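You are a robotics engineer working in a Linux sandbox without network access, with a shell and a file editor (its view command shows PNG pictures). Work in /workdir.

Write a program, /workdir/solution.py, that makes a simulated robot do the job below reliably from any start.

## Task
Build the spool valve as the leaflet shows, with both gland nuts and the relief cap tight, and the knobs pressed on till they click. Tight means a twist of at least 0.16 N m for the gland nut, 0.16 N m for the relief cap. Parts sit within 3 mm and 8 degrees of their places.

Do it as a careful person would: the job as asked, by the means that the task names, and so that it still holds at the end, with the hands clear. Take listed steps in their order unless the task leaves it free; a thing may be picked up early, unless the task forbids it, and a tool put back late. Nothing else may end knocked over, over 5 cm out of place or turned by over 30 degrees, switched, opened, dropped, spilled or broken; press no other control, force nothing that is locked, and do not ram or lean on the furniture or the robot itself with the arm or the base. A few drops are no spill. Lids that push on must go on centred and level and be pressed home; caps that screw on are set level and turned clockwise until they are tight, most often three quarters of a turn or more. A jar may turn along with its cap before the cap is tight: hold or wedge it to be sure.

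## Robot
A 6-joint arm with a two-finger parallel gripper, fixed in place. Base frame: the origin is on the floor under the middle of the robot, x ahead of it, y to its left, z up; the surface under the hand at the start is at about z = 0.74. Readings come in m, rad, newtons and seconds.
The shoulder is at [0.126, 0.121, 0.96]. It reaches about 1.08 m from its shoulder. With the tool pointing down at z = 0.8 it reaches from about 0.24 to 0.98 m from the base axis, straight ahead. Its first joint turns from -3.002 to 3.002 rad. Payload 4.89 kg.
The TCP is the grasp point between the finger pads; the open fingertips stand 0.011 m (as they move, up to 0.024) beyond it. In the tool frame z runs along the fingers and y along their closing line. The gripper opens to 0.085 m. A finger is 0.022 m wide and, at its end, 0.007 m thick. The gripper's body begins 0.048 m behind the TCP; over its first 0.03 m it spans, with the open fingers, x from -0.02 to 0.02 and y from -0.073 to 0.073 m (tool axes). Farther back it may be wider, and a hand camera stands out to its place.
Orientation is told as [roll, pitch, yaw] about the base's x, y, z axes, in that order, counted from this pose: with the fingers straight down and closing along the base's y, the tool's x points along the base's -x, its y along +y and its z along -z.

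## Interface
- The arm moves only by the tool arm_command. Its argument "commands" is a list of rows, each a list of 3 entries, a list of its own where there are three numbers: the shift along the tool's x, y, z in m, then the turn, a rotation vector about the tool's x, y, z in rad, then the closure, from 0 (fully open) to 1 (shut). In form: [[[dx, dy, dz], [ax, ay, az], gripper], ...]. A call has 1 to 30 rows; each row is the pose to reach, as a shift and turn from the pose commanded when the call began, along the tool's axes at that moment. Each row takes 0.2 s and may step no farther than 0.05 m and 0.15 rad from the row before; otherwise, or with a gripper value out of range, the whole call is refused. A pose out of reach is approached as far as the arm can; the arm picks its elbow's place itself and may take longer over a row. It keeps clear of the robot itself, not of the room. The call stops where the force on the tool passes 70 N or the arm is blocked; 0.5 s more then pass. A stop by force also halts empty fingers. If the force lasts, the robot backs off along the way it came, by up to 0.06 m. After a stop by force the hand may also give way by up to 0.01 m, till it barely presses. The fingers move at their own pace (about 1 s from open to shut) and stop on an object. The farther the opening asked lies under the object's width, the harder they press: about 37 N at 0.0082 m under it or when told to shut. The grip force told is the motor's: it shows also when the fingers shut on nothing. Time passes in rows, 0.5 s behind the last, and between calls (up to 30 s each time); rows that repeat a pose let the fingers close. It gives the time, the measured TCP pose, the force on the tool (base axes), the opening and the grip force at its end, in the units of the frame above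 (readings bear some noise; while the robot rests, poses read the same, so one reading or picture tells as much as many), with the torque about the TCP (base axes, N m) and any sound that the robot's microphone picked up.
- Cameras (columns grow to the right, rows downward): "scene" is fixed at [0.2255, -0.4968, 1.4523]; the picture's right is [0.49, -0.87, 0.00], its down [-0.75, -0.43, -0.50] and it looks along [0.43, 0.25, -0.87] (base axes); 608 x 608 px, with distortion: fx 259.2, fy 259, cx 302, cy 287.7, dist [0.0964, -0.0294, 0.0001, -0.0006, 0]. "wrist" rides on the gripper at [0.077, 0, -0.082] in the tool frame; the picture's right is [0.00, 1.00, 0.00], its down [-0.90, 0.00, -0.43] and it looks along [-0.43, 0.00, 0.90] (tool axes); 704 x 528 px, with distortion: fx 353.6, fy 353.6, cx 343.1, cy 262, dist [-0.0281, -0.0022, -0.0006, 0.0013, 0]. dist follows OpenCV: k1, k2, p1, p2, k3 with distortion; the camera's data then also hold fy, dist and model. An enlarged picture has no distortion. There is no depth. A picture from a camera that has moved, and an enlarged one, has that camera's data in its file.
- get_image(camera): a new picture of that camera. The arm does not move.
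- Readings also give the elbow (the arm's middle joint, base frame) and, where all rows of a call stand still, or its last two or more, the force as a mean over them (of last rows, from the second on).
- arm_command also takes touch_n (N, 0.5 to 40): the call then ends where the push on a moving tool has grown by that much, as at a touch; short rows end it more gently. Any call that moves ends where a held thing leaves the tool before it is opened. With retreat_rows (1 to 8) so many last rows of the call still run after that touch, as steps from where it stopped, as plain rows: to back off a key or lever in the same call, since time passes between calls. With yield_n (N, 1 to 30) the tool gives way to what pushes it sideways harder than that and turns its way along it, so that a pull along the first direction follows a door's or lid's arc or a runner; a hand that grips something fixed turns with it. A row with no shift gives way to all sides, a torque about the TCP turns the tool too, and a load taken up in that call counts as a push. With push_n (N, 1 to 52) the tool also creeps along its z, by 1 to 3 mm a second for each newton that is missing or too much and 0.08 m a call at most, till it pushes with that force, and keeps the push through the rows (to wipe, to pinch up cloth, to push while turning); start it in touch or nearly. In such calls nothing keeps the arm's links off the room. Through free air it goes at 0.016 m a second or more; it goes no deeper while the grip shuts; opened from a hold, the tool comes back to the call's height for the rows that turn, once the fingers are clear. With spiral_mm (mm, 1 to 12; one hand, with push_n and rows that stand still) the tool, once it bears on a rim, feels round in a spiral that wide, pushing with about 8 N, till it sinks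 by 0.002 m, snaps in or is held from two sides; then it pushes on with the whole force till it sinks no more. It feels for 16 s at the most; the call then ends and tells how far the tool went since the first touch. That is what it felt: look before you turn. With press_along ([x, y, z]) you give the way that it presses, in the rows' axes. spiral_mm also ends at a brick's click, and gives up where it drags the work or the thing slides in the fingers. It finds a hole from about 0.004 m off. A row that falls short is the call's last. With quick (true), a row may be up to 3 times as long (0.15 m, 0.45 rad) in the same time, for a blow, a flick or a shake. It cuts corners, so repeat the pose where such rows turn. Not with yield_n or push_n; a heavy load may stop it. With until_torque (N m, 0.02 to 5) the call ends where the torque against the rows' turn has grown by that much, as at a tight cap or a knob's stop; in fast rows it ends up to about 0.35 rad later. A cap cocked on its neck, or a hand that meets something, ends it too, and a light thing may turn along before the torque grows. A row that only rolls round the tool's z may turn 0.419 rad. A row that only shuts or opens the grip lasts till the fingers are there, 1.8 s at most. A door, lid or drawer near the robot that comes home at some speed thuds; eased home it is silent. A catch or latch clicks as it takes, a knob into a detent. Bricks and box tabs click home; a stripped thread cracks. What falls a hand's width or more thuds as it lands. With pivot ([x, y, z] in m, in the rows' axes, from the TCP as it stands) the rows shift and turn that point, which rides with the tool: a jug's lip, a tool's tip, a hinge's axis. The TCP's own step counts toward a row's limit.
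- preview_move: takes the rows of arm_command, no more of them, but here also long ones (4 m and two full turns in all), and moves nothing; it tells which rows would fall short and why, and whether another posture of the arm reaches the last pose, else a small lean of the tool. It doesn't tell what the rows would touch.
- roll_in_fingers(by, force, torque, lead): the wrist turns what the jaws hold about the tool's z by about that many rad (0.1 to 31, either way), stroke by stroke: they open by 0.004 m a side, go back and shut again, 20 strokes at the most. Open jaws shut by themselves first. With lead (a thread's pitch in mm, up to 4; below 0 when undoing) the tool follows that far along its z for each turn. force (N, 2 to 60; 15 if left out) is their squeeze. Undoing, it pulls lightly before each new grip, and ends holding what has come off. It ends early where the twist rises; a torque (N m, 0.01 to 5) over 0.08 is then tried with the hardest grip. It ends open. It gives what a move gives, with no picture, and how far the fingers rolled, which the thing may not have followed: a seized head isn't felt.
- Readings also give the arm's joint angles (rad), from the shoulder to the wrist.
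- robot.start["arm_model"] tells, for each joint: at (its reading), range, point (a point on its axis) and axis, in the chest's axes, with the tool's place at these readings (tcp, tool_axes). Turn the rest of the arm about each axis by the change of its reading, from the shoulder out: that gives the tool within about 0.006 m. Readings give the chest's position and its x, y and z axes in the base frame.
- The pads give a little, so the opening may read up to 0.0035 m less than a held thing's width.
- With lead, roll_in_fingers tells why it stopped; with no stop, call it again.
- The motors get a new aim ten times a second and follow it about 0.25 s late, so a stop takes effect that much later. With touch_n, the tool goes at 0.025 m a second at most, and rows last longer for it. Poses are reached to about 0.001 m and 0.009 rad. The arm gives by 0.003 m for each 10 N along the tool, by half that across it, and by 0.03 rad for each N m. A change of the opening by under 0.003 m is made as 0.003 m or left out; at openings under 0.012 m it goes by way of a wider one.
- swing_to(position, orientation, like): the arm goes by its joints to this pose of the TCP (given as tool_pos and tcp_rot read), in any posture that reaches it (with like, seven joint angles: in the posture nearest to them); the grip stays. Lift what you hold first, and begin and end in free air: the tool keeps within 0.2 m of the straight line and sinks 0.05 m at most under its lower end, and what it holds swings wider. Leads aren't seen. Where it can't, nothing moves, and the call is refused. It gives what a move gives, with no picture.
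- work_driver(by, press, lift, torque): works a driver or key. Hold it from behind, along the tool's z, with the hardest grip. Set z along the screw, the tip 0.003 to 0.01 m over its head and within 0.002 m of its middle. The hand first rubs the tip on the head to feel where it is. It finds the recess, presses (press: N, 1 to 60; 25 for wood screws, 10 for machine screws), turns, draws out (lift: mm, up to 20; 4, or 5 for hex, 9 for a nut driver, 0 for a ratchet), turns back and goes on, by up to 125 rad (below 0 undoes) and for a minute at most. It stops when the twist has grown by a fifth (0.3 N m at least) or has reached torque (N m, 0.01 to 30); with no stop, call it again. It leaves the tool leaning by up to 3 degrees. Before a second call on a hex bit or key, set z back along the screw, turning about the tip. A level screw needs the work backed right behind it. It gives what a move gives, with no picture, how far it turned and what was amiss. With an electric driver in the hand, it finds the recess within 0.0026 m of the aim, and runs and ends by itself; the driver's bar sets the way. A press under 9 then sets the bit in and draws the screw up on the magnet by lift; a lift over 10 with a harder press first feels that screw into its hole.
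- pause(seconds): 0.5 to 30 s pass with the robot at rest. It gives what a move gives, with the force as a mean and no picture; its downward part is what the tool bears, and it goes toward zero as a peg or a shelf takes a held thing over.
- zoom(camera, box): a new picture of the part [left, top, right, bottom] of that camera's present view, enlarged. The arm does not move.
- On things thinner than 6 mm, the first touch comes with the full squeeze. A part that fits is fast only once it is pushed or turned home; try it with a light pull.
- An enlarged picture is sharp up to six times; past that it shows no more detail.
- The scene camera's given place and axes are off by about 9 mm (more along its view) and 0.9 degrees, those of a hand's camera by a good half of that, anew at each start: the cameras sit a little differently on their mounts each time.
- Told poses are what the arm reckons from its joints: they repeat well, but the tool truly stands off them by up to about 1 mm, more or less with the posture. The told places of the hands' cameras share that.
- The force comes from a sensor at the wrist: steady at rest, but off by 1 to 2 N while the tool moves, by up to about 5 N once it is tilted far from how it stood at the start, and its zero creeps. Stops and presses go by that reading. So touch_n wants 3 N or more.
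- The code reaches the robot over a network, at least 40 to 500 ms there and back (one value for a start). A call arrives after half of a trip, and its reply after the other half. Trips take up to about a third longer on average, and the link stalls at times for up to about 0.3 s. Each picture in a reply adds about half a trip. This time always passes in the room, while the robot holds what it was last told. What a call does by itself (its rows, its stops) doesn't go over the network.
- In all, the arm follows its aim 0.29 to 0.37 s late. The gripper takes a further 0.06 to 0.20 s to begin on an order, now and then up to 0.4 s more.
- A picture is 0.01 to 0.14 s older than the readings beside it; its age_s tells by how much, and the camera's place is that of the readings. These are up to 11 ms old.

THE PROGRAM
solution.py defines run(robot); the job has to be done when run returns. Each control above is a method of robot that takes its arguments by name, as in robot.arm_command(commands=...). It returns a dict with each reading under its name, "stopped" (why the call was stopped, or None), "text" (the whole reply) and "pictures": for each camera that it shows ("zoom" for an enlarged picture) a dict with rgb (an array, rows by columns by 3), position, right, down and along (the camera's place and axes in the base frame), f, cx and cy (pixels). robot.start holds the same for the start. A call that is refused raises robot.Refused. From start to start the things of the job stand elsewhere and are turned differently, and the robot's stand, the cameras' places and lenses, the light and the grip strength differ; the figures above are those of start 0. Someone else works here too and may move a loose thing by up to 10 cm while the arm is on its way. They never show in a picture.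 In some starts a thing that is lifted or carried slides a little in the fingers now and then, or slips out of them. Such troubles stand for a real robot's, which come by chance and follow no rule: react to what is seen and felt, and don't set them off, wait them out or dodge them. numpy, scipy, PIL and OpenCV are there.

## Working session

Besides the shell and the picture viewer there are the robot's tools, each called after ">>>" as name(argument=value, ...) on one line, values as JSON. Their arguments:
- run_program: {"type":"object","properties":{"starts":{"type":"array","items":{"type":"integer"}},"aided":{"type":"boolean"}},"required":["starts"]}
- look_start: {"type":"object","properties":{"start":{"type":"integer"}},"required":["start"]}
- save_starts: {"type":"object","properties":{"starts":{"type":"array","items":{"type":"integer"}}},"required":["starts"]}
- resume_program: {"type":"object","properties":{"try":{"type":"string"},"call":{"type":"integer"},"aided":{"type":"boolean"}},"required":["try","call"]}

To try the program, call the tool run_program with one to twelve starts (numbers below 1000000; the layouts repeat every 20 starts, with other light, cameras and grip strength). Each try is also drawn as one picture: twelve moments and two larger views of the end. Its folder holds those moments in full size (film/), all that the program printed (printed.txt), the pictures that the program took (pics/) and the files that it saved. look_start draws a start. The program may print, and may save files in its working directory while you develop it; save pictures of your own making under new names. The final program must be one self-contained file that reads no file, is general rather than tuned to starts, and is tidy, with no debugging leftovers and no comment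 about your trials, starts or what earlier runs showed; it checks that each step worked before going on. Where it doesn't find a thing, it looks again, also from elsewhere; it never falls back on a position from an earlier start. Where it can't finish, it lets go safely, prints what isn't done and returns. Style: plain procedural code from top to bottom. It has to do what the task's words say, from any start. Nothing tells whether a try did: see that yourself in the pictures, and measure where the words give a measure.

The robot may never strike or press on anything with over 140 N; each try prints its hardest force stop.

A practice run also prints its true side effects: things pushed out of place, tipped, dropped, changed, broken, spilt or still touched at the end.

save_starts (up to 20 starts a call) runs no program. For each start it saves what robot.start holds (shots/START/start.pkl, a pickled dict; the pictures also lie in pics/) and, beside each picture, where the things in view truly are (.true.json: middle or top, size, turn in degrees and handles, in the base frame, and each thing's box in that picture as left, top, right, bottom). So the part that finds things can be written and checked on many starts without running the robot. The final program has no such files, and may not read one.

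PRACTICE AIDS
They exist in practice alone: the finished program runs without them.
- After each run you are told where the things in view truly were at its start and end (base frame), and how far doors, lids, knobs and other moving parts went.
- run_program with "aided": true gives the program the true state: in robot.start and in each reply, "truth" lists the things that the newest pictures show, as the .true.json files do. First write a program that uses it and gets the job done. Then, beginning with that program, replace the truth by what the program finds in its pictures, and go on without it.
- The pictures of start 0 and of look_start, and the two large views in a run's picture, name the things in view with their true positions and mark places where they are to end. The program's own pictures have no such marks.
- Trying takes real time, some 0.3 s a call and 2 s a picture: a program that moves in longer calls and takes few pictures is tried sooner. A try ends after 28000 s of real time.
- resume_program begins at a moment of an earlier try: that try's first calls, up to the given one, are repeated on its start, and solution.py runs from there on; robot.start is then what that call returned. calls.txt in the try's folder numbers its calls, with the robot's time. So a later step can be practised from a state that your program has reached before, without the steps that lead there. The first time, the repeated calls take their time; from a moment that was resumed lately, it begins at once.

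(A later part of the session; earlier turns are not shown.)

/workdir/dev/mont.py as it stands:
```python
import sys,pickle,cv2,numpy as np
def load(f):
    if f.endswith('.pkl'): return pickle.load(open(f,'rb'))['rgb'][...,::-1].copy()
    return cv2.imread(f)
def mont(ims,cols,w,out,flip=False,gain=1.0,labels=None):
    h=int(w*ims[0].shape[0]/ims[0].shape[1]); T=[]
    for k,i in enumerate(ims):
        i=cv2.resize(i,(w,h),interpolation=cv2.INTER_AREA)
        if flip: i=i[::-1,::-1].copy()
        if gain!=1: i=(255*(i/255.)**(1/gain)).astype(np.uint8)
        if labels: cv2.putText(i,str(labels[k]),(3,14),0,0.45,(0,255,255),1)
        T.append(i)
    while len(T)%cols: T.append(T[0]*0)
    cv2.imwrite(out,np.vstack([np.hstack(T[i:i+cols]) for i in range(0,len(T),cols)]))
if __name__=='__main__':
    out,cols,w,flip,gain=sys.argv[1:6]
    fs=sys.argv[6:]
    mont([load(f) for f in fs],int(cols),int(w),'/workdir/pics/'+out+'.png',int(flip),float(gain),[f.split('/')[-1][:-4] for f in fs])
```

>>> run_program(starts=[2,3,4,5], aided=true)

```text
start 2: the program ran to its end; ended at 1177 s after 601 calls; force stops 0; side effects: none; picture: runs/020_start2/film.png
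truly, at the start (base frame, m): valve sleeve middle [0.584, 0.076, 0.754], turned -90.0 degrees; spool spring middle [0.806, 0.185, 0.751], turned 105.0 degrees; stemmed spool middle [0.805, 0.142, 0.779], turned -148.0 degrees; valve sleeve middle [0.475, 0.217, 0.768], turned 143.0 degrees; spool spring middle [0.674, 0.171, 0.759], turned -159.0 degrees; stemmed spool middle [0.571, 0.111, 0.75], turned -90.0 degrees; steel ball middle [0.567, -0.013, 0.748], turned 115.0 degrees; relief spring middle [0.602, -0.257, 0.75], turned 78.0 degrees; bronze plunger middle [0.765, 0.071, 0.748], turned -25.0 degrees; gland nut middle [0.574, -0.329, 0.747], turned -43.0 degrees; spool knob middle [0.583, -0.153, 0.753], turned 119.0 degrees; gland nut middle [0.839, 0.004, 0.747], turned -72.0 degrees; spool knob middle [0.848, -0.267, 0.753], turned -1.0 degrees; relief cap middle [0.736, -0.142, 0.752], turned 12.0 degrees; relief board middle [0.655, -0.182, 0.746], turned -90.0 degrees
truly, at the end (base frame, m): bronze plunger middle [0.665, -0.018, 0.816], turned -25.0 degrees; gland nut middle [0.665, 0.05, 0.818], turned -78.0 degrees; spool knob middle [0.665, 0.118, 0.864], turned 112.0 degrees; gland nut middle [0.665, 0.118, 0.818], turned -63.0 degrees; spool knob middle [0.665, 0.05, 0.864], turned -1.0 degrees; relief cap middle [0.665, -0.018, 0.822], turned 19.0 degrees; relief board middle [0.655, -0.182, 0.746], turned -90.0 degrees; leaflet middle [1.0, 0.097, 0.873], turned -91.0 degrees; spool board middle [0.7, 0.305, 0.746], turned -90.0 degrees
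The valve is built.

start 3: the program ran to its end; ended at 1410 s after 796 calls; force stops 0; side effects: none; picture: runs/020_start3/film.png
truly, at the start (base frame, m): valve sleeve middle [0.709, -0.246, 0.768], turned -104.0 degrees; spool spring middle [0.684, -0.19, 0.751], turned 171.0 degrees; stemmed spool middle [0.849, -0.095, 0.779], turned 124.0 degrees; valve sleeve middle [0.813, -0.432, 0.754], turned 64.0 degrees; spool spring middle [0.882, -0.45, 0.751], turned -61.0 degrees; stemmed spool middle [0.765, -0.461, 0.779], turned -165.0 degrees; steel ball middle [0.841, -0.515, 0.748], turned 92.0 degrees; bronze plunger middle [0.691, -0.538, 0.748], turned -48.0 degrees; gland nut middle [0.45, -0.298, 0.747], turned -169.0 degrees; spool knob middle [0.49, -0.395, 0.753], turned -135.0 degrees; gland nut middle [0.553, -0.646, 0.747], turned 107.0 degrees; spool knob middle [0.397, -0.712, 0.753], turned -91.0 degrees; relief cap middle [0.547, -0.34, 0.752], turned -116.0 degrees
truly, at the end (base frame, m): bronze plunger middle [0.634, -0.447, 0.816], turned -53.0 degrees; gland nut middle [0.73, -0.351, 0.818], turned -163.0 degrees; spool knob middle [0.731, -0.352, 0.864], turned -142.0 degrees; gland nut middle [0.682, -0.4, 0.818], turned -139.0 degrees; spool knob middle [0.682, -0.4, 0.864], turned -94.0 degrees; relief cap middle [0.634, -0.448, 0.822], turned -111.0 degrees; relief board middle [0.511, -0.556, 0.746], turned -135.0 degrees; leaflet middle [0.946, -0.618, 0.873], turned -138.0 degrees; spool board middle [0.888, -0.244, 0.746], turned -135.0 degrees
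The valve is built.

start 4: the program ran to its end; ended at 802 s after 395 calls; force stops 0; side effects: none; picture: runs/020_start4/film.png
truly, at the start (base frame, m): valve sleeve middle [0.959, -0.092, 0.768], turned 19.0 degrees; spool spring middle [0.88, -0.034, 0.751], turned 109.0 degrees; stemmed spool middle [0.71, -0.032, 0.779], turned 151.0 degrees; valve sleeve middle [0.786, -0.403, 0.768], turned 39.0 degrees; spool spring middle [0.666, -0.49, 0.751], turned -163.0 degrees; stemmed spool middle [0.914, -0.338, 0.779], turned 173.0 degrees; steel ball middle [0.605, -0.63, 0.748], turned 115.0 degrees; relief spring middle [0.31, -0.522, 0.75], turned 115.0 degrees; bronze plunger middle [0.61, -0.453, 0.756], turned 152.0 degrees; gland nut middle [0.534, -0.301, 0.747], turned 106.0 degrees; spool knob middle [0.403, -0.334, 0.753], turned 34.0 degrees; gland nut middle [0.402, -0.67, 0.747], turned 99.0 degrees; spool knob middle [0.479, -0.378, 0.753], turned -179.0 degrees; relief cap middle [0.541, -0.608, 0.752], turned -28.0 degrees; relief board middle [0.476, -0.521, 0.746], turned -135.0 degrees
truly, at the end (base frame, m): stemmed spool middle [0.647, -0.364, 0.824], turned -153.0 degrees; stemmed spool middle [0.695, -0.316, 0.823], turned -113.0 degrees; steel ball middle [0.605, -0.63, 0.748], turned 115.0 degrees; relief spring middle [0.31, -0.522, 0.75], turned 115.0 degrees; bronze plunger middle [0.61, -0.453, 0.756], turned 152.0 degrees; gland nut middle [0.695, -0.316, 0.818], turned 115.0 degrees; spool knob middle [0.403, -0.334, 0.753], turned 34.0 degrees; gland nut middle [0.647, -0.364, 0.818], turned 106.0 degrees; spool knob middle [0.696, -0.316, 0.865], turned -179.0 degrees; relief cap middle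 [0.541, -0.608, 0.752], turned -28.0 degrees; spool board middle [0.852, -0.208, 0.746], turned -135.0 degrees; leaflet middle [0.853, -0.614, 0.873], turned -140.0 degrees; relief board middle [0.476, -0.521, 0.746], turned -135.0 degrees
Stopped: the spool knob did not go home.
Not done: spool knob in bore 1, spool knob in bore 2, steel ball in bore 3, relief spring in bore 3, bronze plunger in bore 3, relief cap in bore 3.

start 5: the program ran to its end; ended at 1033 s after 571 calls; force stops 0; side effects: none; picture: runs/020_start5/film.png
truly, at the start (base frame, m): valve sleeve middle [0.68, -0.521, 0.768], turned -161.0 degrees; spool spring middle [0.588, -0.407, 0.749], turned -136.0 degrees; stemmed spool middle [0.555, -0.387, 0.779], turned -59.0 degrees; valve sleeve middle [0.653, -0.193, 0.768], turned 29.0 degrees; spool spring middle [0.564, -0.324, 0.751], turned 170.0 degrees; stemmed spool middle [0.702, -0.441, 0.787], turned 19.0 degrees; steel ball middle [0.37, -0.601, 0.748], turned -128.0 degrees; relief spring middle [0.42, -0.435, 0.75], turned 84.0 degrees; bronze plunger middle [0.395, -0.739, 0.748], turned -115.0 degrees; gland nut middle [0.345, -0.705, 0.747], turned -106.0 degrees; spool knob middle [0.618, -0.766, 0.753], turned -12.0 degrees; gland nut middle [0.506, -0.83, 0.747], turned -41.0 degrees; spool knob middle [0.405, -0.858, 0.753], turned -31.0 degrees; relief cap middle [0.559, -0.691, 0.752], turned 83.0 degrees
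truly, at the end (base frame, m): stemmed spool middle [0.612, -0.47, 0.823], turned -58.0 degrees; stemmed spool middle [0.66, -0.422, 0.823], turned 18.0 degrees; bronze plunger middle [0.563, -0.518, 0.816], turned -120.0 degrees; gland nut middle [0.66, -0.422, 0.818], turned -104.0 degrees; spool knob middle [0.66, -0.422, 0.864], turned -118.0 degrees; gland nut middle [0.612, -0.47, 0.818], turned -77.0 degrees; spool knob middle [0.612, -0.47, 0.864], turned -89.0 degrees; relief cap middle [0.564, -0.518, 0.822], turned 88.0 degrees; relief board middle [0.441, -0.627, 0.746], turned -135.0 degrees; leaflet middle [0.86, -0.642, 0.873], turned -140.0 degrees; spool board middle [0.817, -0.314, 0.746], turned -135.0 degrees
The valve is built.
```

```bash
cd /workdir; tail -32 runs/020_start4/log.txt | cut -c1-190; for s in 2 3 5; do echo == $s; grep -h '!!\|SURVEY' runs/020_start$s/log.txt | grep -v snap | cut -c1-160; done; grep -h 'feel\|home ->' runs/020_*/log.txt | awk '{$1="";$2="";print}' | tr '\n' ';'
```

```text
[275 563]    note nut (0.0 0.0 17.9) lean -0.000 d (0.0 0.0 0.0) 0.000 seen-off (-2.3 0.1 2.2) s=0.67  true[gland nut err (1.2 0.0 0.6) tilt 0 yaw 99.0]
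[278 563]   check nut (0.0 0.0 17.8) lean 0.001 d (0.0 0.0 -0.1) 0.001 seen-off (-2.2 0.1 2.2) s=0.67  true[gland nut err (0.5 0.5 1.3) tilt 0 yaw 99.0]
[280 588]   touch (58.4) F [ 0.1 -0.3  0.8] T 0.00 gap 41.7 z 100.1
[280 588]   enter -> True F [ 0.1 -0.3  0.8] T 0.00 gap 41.7 foot 74.8
[351 728]   screw -> True F [0.  0.4 0. ] T -0.02 gap 54.2
[355 737]   touch (61.5) F [0.2 0.5 1.6] T 0.01 gap 20.3 z 108.3
[355 737]   feel nut 68.9 home 70.5
[356 739]  MOUNT knob 0
[356 739]   pick knob (480.6 -377.0 753.8) ax [0. 0. 1.] s=0.61
[356 739]    grasp cost 0.09 tilt 0.0 lean -0.00 yaw 0.79 width 26 open 40 space 40.4 cpu 0.7
[358 739]    close knob (479.6 -377.3 753.8) ax [0. 0. 1.] s=0.58 rival 0.38 moved (-1.1 -0.2 0.0)  true[spool knob err (0.6 0.7 0.8) tilt 0 yaw -179.0]
[358 739]    grasp cost 0.09 tilt 0.0 lean -0.00 yaw 0.79 width 26 open 40 space 39.7 cpu 0.7
[362 739]    note knob (0.0 0.0 19.0) lean -0.000 d (0.0 0.0 0.0) 0.000 seen-off (-2.0 0.1 2.1) s=0.52  true[spool knob err (0.7 0.2 0.6) tilt 0 yaw -179.0]
[365 739]   check knob (0.0 0.0 19.0) lean 0.003 d (0.0 0.0 -0.0) 0.003 seen-off (-1.9 0.1 2.1) s=0.58  true[spool knob err (1.0 0.3 0.8) tilt 0 yaw -179.0]
[367 760]   touch (21.4) F [0.2 0.7 1.4] T 0.01 gap 26.1 z 144.1
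[367 760]   enter -> True F [0.2 0.7 1.4] T 0.01 gap 26.1 foot 112.1
[373 770]   touch (21.0) F [0.2 0.3 1.2] T 0.01 gap 0.0 z 161.4
[373 770]   feel knob 111.2 home 111.0
[374 771]    push (12,) {} F [-0.7  1.1 12.3] T 0.01 gap 0.0 moved (0.0 -0.6 0.1) 
[376 774]    touch (30.0) F [0.2 0.8 1.2] T 0.01 gap 0.0 z 161.6
[377 776]    push (20,) {} F [-1.1  2.1 20.1] T 0.01 gap 0.0 moved (0.2 -0.6 0.3) 
[379 779]    touch (30.0) F [-0.1  0.3  0.9] T 0.00 gap 0.0 z 161.5
[380 781]    push (30,) {} F [-2.7  2.2 27.6] T 0.01 gap 0.0 moved (-0.1 -0.6 0.4) 
[382 783]    touch (30.0) F [0.1 0.4 0.9] T 0.00 gap 0.0 z 161.3
[383 785]    push (38,) {} F [-3.6  2.4 33. ] T 0.01 gap 0.0 moved (0.0 -0.7 0.5) 
[385 788]    touch (30.0) F [0.1 0.3 1. ] T -0.01 gap 0.0 z 161.3
[386 789]    push (45,) {} F [-3.6  2.7 35.4] T 0.00 gap 0.0 moved (0.3 0.0 0.3) 
[388 792]    touch (30.0) F [0.1 0.5 0.9] T 0.00 gap 0.0 z 161.4
[389 794]    push (52,) {} F [-3.8  2.2 34.6] T -0.01 gap 0.0 moved (-0.1 -0.4 0.4) 
[391 796]    touch (30.0) F [0.1 0.2 0.7] T 0.00 gap 0.0 z 161.7
[391 796]   home -> False 111.5
[395 802]  end
== 2
[22 0]  SURVEY 0
[150 326]    !! STOP stopped in row 7: the held thing left the tool; the commanded pose is now the measured one [0.511, 0.1085, 0.8187] [2.5, 2.1, -1.5]
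[150 326]   put !! NOT PUT
[307 642]    !! MISSED
[314 642]   !! NOT PICKED F [-0.4  0.7  1.1] T 0.02 gap 85.1
== 3
[20 0]  SURVEY 0
[284 550]    !! MISSED
[290 550]   !! NOT PICKED F [-0.7  0.6  1.1] T 0.01 gap 85.3
[457 857]   SURVEY 0
[493 857]   SURVEY 1
[566 857]   !! NOT PICKED F [ 0.1 -0.2  0.1] T -0.01 gap 85.3
[566 857]   SURVEY 0
[601 857]   SURVEY 1
== 5
[20 0]  SURVEY 0
  feel sleeve 19.9 home 21.7;  home -> True 19.9;  feel sleeve 19.8 home 21.7;  home -> True 19.8;  feel spool 41.9 home 44.0;  home -> True 41.9;  feel spool 41.9 home 44.0;  home -> True 41.9;  feel nut 68.2 home 70.5;  feel nut 68.2 home 70.5;  feel knob 110.6 home 111.0;  home -> True 109.4;  feel knob 110.3 home 111.0;  home -> True 109.4;  feel plunger 66.0 home 68.0;  home -> True 66.0;  feel cap 68.7 home 70.5;  feel sleeve 20.8 home 21.7;  home -> True 20.8;  feel sleeve 20.7 home 21.7;  home -> True 20.7;  feel spool 43.0 home 44.0;  home -> True 43.0;  feel spool 42.7 home 44.0;  home -> True 42.7;  feel nut 69.1 home 70.5;  feel nut 69.3 home 70.5;  feel knob 111.4 home 111.0;  home -> True 110.3;  feel knob 111.5 home 111.0;  home -> True 110.3;  feel plunger 67.1 home 68.0;  home -> True 67.1;  feel cap 69.6 home 70.5;  feel sleeve 20.5 home 21.7;  home -> True 20.5;  feel sleeve 20.7 home 21.7;  home -> True 20.7;  feel spool 42.4 home 44.0;  home -> True 42.4;  feel spool 42.6 home 44.0;  home -> True 42.6;  feel nut 68.8 home 70.5;  feel nut 68.9 home 70.5;  feel knob 111.2 home 111.0;  home -> False 111.5;  feel sleeve 21.1 home 21.7;  home -> True 21.1;  feel sleeve 21.1 home 21.7;  home -> True 21.1;  feel spool 42.9 home 44.0;  home -> True 42.9;  feel spool 42.9 home 44.0;  home -> True 42.9;  feel nut 69.5 home 70.5;  feel nut 69.3 home 70.5;  feel knob 111.5 home 111.0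;  home -> True 110.4;  feel knob 111.5 home 111.0;  home -> True 110.3;  feel plunger 67.1 home 68.0;  home -> True 67.1;  feel cap 69.8 home 70.5;
```

```bash
cd /workdir; grep -h ' bore ' runs/020_*/log.txt | awk '{$1="";$2="";print}' | tr '\n' ';'; python3 dev/mont.py m1 6 220 0 1.3 $(ls runs/020_start[235]/v*bore_ball.jpg runs/020_start[235]/v*bore_reliefspring.jpg) $(ls runs/020_start[235]/v*bore_spring.jpg | head -6)
```

```text
  bore spring True share 0.000;  bore spring True share 0.034;  bore spring True share 0.000;  bore spring True share 0.051;  bore ball True share 0.000;  bore ball True share 0.000;  bore relief spring True share 0.000;  bore relief spring True share 0.562;  bore spring True share 0.000;  bore spring True share 0.375;  bore spring True share 0.000;  bore spring True share 0.333;  bore ball True share 0.000;  bore ball True share 0.000;  bore relief spring True share 0.000;  bore relief spring True share 0.514;  bore spring True share 0.000;  bore spring True share 0.450;  bore spring True share 0.000;  bore spring True share 0.377;  bore spring True share 0.000;  bore spring True share 0.046;  bore spring True share 0.000;  bore spring True share 0.067;  bore ball True share 0.000;  bore ball True share 0.000;  bore relief spring True share 0.000;  bore relief spring True share 0.457;
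```

View /workdir/pics/m1.png

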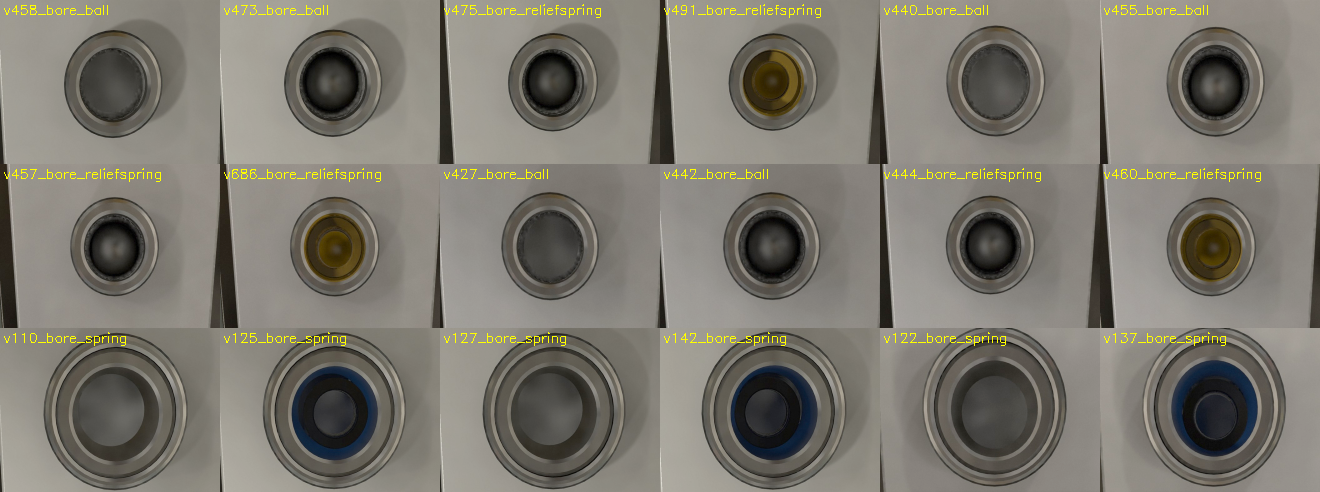

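```bash
cd /workdir; grep -n -B8 -A14 'left the tool' runs/020_start2/log.txt | cut -c1-200; n=$(grep -n 'MOUNT relief' runs/020_start3/log.txt | cut -d: -f1); sed -n "$n,+26p" runs/020_start3/log.txt | cut -c1-240; grep -m1 parts runs/020_start3/log.txt
```

```text
53-[136 279]   check spring (0.1 0.0 24.4) lean 0.011 d (0.1 0.0 -0.0) 0.011 seen-off (-0.9 0.1 1.4) s=0.76  true[spool spring err (-0.5 1.1 1.8) tilt 0 yaw 105.0]
54-[138 303]   enter -> True F [0.5 0.1 0.7] T 0.04 gap 17.7 foot 67.3
55-[142 303]   bore spring True share 0.051
56-[142 303]  MOUNT spool 0
57-[142 303]   pick spool (570.8 111.2 751.4) ax [-1.  0.  0.] s=0.54
58-[142 303]    grasp cost 0.83 tilt 0.0 lean 0.50 yaw -0.00 width 12 open 26 space 92.0 cpu 0.1
59-[144 303]    close spool (568.5 110.9 751.4) ax [-1. -0.  0.] s=0.45 rival 0.00 moved (-2.3 -0.3 0.0)  true[stemmed spool err (-2.5 -0.1 1.4) tilt 90 yaw -90.0]
60-[144 303]    grasp cost 0.53 tilt 0.0 lean 0.50 yaw 0.00 width 12 open 26 space 92.0 cpu 0.1
61:[150 326]    !! STOP stopped in row 7: the held thing left the tool; the commanded pose is now the measured one [0.511, 0.1085, 0.8187] [2.5, 2.1, -1.5]
62-[150 326]   put !! NOT PUT
63-[153 332]   SEARCH near (511.0 109.3 818.4)
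64-[165 332]    parts (cpu 9): relief spring (601 -255 751) 0.78; nut (838 5 749) 0.74; plunger (764 72 749) 0.74; nut (573 -328 749) 0.74; knob (847 -267 754) 0.73; cap (735 -141 753) 0.72; spool (80
65-[165 332]   pick spool (804.3 142.2 780.9) ax [0. 0. 1.] s=0.62
66-[165 332]    grasp cost 0.08 tilt 0.0 lean -0.00 yaw -1.58 width 12 open 26 space 126.5 cpu 0.7
67-[167 332]    close spool (804.7 142.7 780.9) ax [0. 0. 1.] s=0.62 rival 0.00 moved (0.4 0.6 0.0)  true[stemmed spool err (-0.3 0.7 1.9) tilt 0 yaw -148.0]
68-[167 332]    grasp cost 0.08 tilt 0.0 lean -0.00 yaw -1.58 width 12 open 26 space 126.8 cpu 0.7
69-[171 332]    note spool (0.0 0.0 39.0) lean -0.000 d (0.0 0.0 0.0) 0.000 seen-off (-3.4 0.3 4.5) s=0.63  true[stemmed spool err (-0.3 0.4 1.3) tilt 0 yaw -149.0]
70-[174 332]   check spool (0.5 0.0 39.0) lean 0.021 d (0.5 0.0 0.0) 0.021 seen-off (-3.3 0.3 4.6) s=0.65  true[stemmed spool err (-0.6 1.8 2.0) tilt 0 yaw -149.0]
71-[176 380]   touch (43.1) F [-0.2  1.8 -1.3] T 0.03 gap 11.6 z 154.2
72-[177 400]   push (6,) {'spiral_mm': 3} F [-8.1 -8.7  5.5] T 0.01 gap 11.6 moved (3.0 0.6 31.5) 
73-[177 400]   enter -> True F [-8.1 -8.7  5.5] T 0.01 gap 11.6 foot 44.1
74-[183 411]   touch (42.0) F [-0.1  0.3  1.6] T 0.04 gap 0.0 z 145.1
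75-[183 411]   feel spool 41.9 home 44.0
[457 857]  MOUNT relief spring 2
[457 857]   SURVEY 0
[493 857]    parts (cpu 2): plunger (692 -539 748) 0.70; cap (549 -340 752) 0.66; spool (337 -1000 780) 0.36?; spool (451 -1118 762)L 0.36?; sleeve (322 -1077 754)L 0.35?
[493 857]   SURVEY 1
[548 857]    parts (cpu 3): cap (547 -340 752) 0.68; plunger (691 -538 748) 0.64; relief spring (687 -453 758) 0.44; spool (451 -1118 762)L 0.36?; sleeve (322 -1077 754)L 0.35?
[548 857]   pick relief spring (687.2 -452.9 758.4) ax [0. 0. 1.] s=0.44
[548 857]    grasp cost 5.69 tilt 0.0 lean 0.35 yaw 2.09 width 16 open 22 space 54.8 cpu 0.1
[552 857]    close relief spring (686.9 -453.4 758.4) ax [0. 0. 1.] s=0.77 rival 0.57 moved (-0.3 -0.6 0.0)  true[relief spring err (0.9 -1.4 0.4) tilt 0 yaw -19.0]
[552 857]    grasp cost 5.16 tilt 0.0 lean -0.35 yaw -0.79 width 16 open 30 space 49.7 cpu 0.1
[555 857]    close relief spring (686.5 -453.3 758.4) ax [0. 0. 1.] s=0.29 rival 0.12 moved (-0.4 0.2 0.0)  true[relief spring err (0.5 -1.3 0.4) tilt 0 yaw -19.0]
[555 857]    SEARCH near (686.9 -453.4 758.4)
[566 857]     parts (cpu 1): plunger (692 -538 748) 0.71; cap (548 -339 752) 0.66; relief spring (687 -453 758) 0.39; spool (451 -1118 762)L 0.36?; sleeve (322 -1077 754)L 0.35?
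[566 857]   !! NOT PICKED F [ 0.1 -0.2  0.1] T -0.01 gap 85.3
[566 857]   SURVEY 0
[601 857]    parts (cpu 2): plunger (692 -539 748) 0.70; cap (548 -341 752) 0.67; spool (451 -1118 762)L 0.36?; sleeve (322 -1077 754)L 0.35?
[601 857]   SURVEY 1
[656 857]    parts (cpu 3): cap (547 -340 752) 0.69; plunger (691 -539 748) 0.63; relief spring (687 -453 758) 0.44; spool (451 -1118 762)L 0.36?; sleeve (322 -1077 754)L 0.35?
[656 857]   pick relief spring (687.2 -452.8 758.4) ax [0. 0. 1.] s=0.44
[656 857]    grasp cost 5.80 tilt 0.0 lean 0.35 yaw 2.09 width 16 open 22 space 55.0 cpu 0.1
[660 857]    close relief spring (687.1 -453.5 758.4) ax [0. 0. 1.] s=0.77 rival 0.59 moved (-0.1 -0.7 0.0)  true[relief spring err (1.1 -1.5 0.4) tilt 0 yaw -19.0]
[660 857]    grasp cost 4.97 tilt 0.0 lean 0.35 yaw 2.09 width 16 open 22 space 54.4 cpu 0.1
[667 1196]    touch (24.0) F [-0.5  0.1  2.3] T 0.03 gap 15.1 z 31.4
[670 1200]   put relief spring (626.5 -287.3 750.4) ax [-0. -0.  1.] s=0.70
[670 1200]   pick relief spring (626.5 -287.3 750.4) ax [-0. -0.  1.] s=0.70
[670 1200]    grasp cost 0.31 tilt 0.0 lean -0.00 yaw -0.79 width 16 open 30 space 52.2 cpu 0.7
[672 1200]    close relief spring (626.7 -288.3 750.4) ax [0. 0. 1.] s=0.82 rival 0.34 moved (0.2 -1.0 0.0)  true[relief spring err (-0.3 -0.3 0.4) tilt 0 yaw -164.0]
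[672 1200]    grasp cost 0.01 tilt 0.0 lean -0.00 yaw -0.79 width 16 open 30 space 51.8 cpu 0.7
[55 0]   parts (cpu 64): plunger (691 -538 748) 0.72; spring (685 -192 751) 0.71; nut (554 -647 748) 0.70; spring (882 -452 751) 0.70; nut (451 -299 748) 0.70; cap (548 -340 752) 0.69; sleeve (813 -434 754)L 0.62; knob (398 -713 753) 0.62; spool (765 -462 780) 0.62; spool (850 -96 780) 0.56; knob (492 -395 753) 0.56; sleeve (710 -247 768) 0.54; ball (841 -517 748) 0.53; spool (337 -1000 780) 0.36?; spool (451 -1118 762)L 0.36?; sleeve (322 -1077 754)L 0.35?; relief spring (687 -453 758) 0.29
```

```bash
cd /workdir; grep -n zoom runs/020_start3/calls.txt | sed -n '24,30p'; python3 dev/mont.py m1 2 600 0 1.2 $(ls runs/020_start3/pics/*zoom.png | sed -n '26,27p')
```

```text
48:48 84.2 s zoom
50:50 86.5 s zoom
52:52 92.0 s zoom
55:55 99.1 s zoom
57:57 132.4 s zoom
61:61 139.4 s zoom
65:65 148.1 s zoom
```

View /workdir/pics/m1.png

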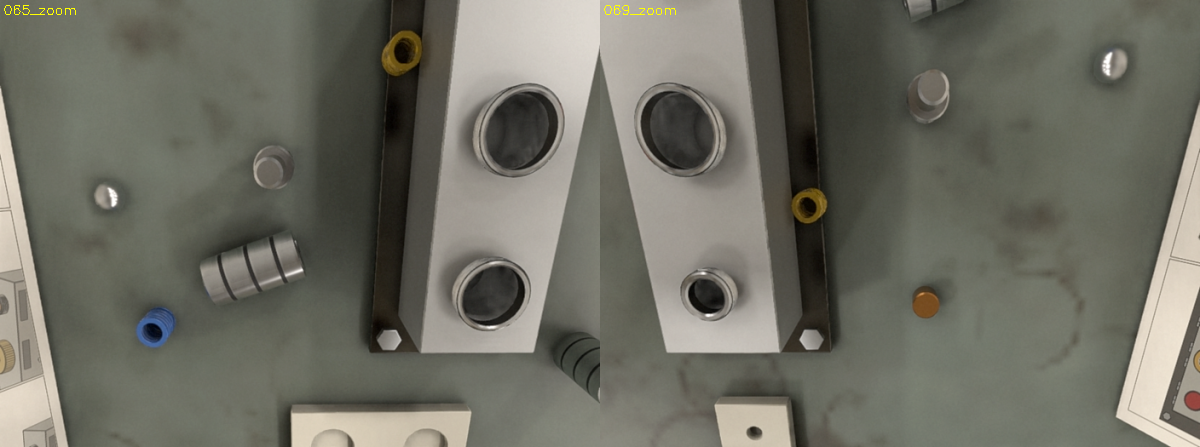

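```bash
cd /workdir; ls; ls src dev runs | head -100; wc -l src/*.py dev/dbg.py; cat src/build.sh
```

```text
dev
pics
runs
shots
solution.py
src
start0
dev:
cal0.pkl
cal1.pkl
core.py
dat.py
dbg.py
e1.py
e10.py
e11.py
e12.py
e2.py
e3.py
e4.py
e5.py
e6.py
e7.py
e8.py
e9.py
ev.sh
f1.py
f2.py
g1.py
g2.py
g3.py
g4.py
g5.py
h1.py
h2.py
h3.py
h4.py
h5.py
h6.py
h7.py
h8.py
lib0.py
m2.py
mont.py
slides.py
src_v1

runs:
002_start0
003_start0
004_start0
005_start0
006_start0
007_start0
008_start0
009_start0
010_start0
011_start0
012_start0
013_start0
014_start0
015_start17
017_start1
017_start10
017_start12
017_start14
017_start2
017_start3
017_start4
017_start6
017_start7
017_start8
018_start11
019_start1
019_start2
019_start3
019_start4
019_start5
019_start7
020_start2
020_start3
020_start4
020_start5

src:
a_head.py
b_arm.py
build.sh
c_pictures.py
d_block.py
e_parts.py
f_bench.py
g_survey.py
h_handling.py
i_mount.py
  116 src/a_head.py
  133 src/b_arm.py
  192 src/c_pictures.py
   90 src/d_block.py
  253 src/e_parts.py
  187 src/f_bench.py
   95 src/g_survey.py
  288 src/h_handling.py
  228 src/i_mount.py
  170 dev/dbg.py
 1752 total
#!/bin/bash
# usage: build.sh [experiment]
cd /workdir/src; cat [a-z]_*.py > ../dev/core.py
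if [ -n "$1" ]; then cat ../dev/core.py ../dev/$1.py > ../solution.py; else cp ../dev/core.py ../solution.py; fi
```

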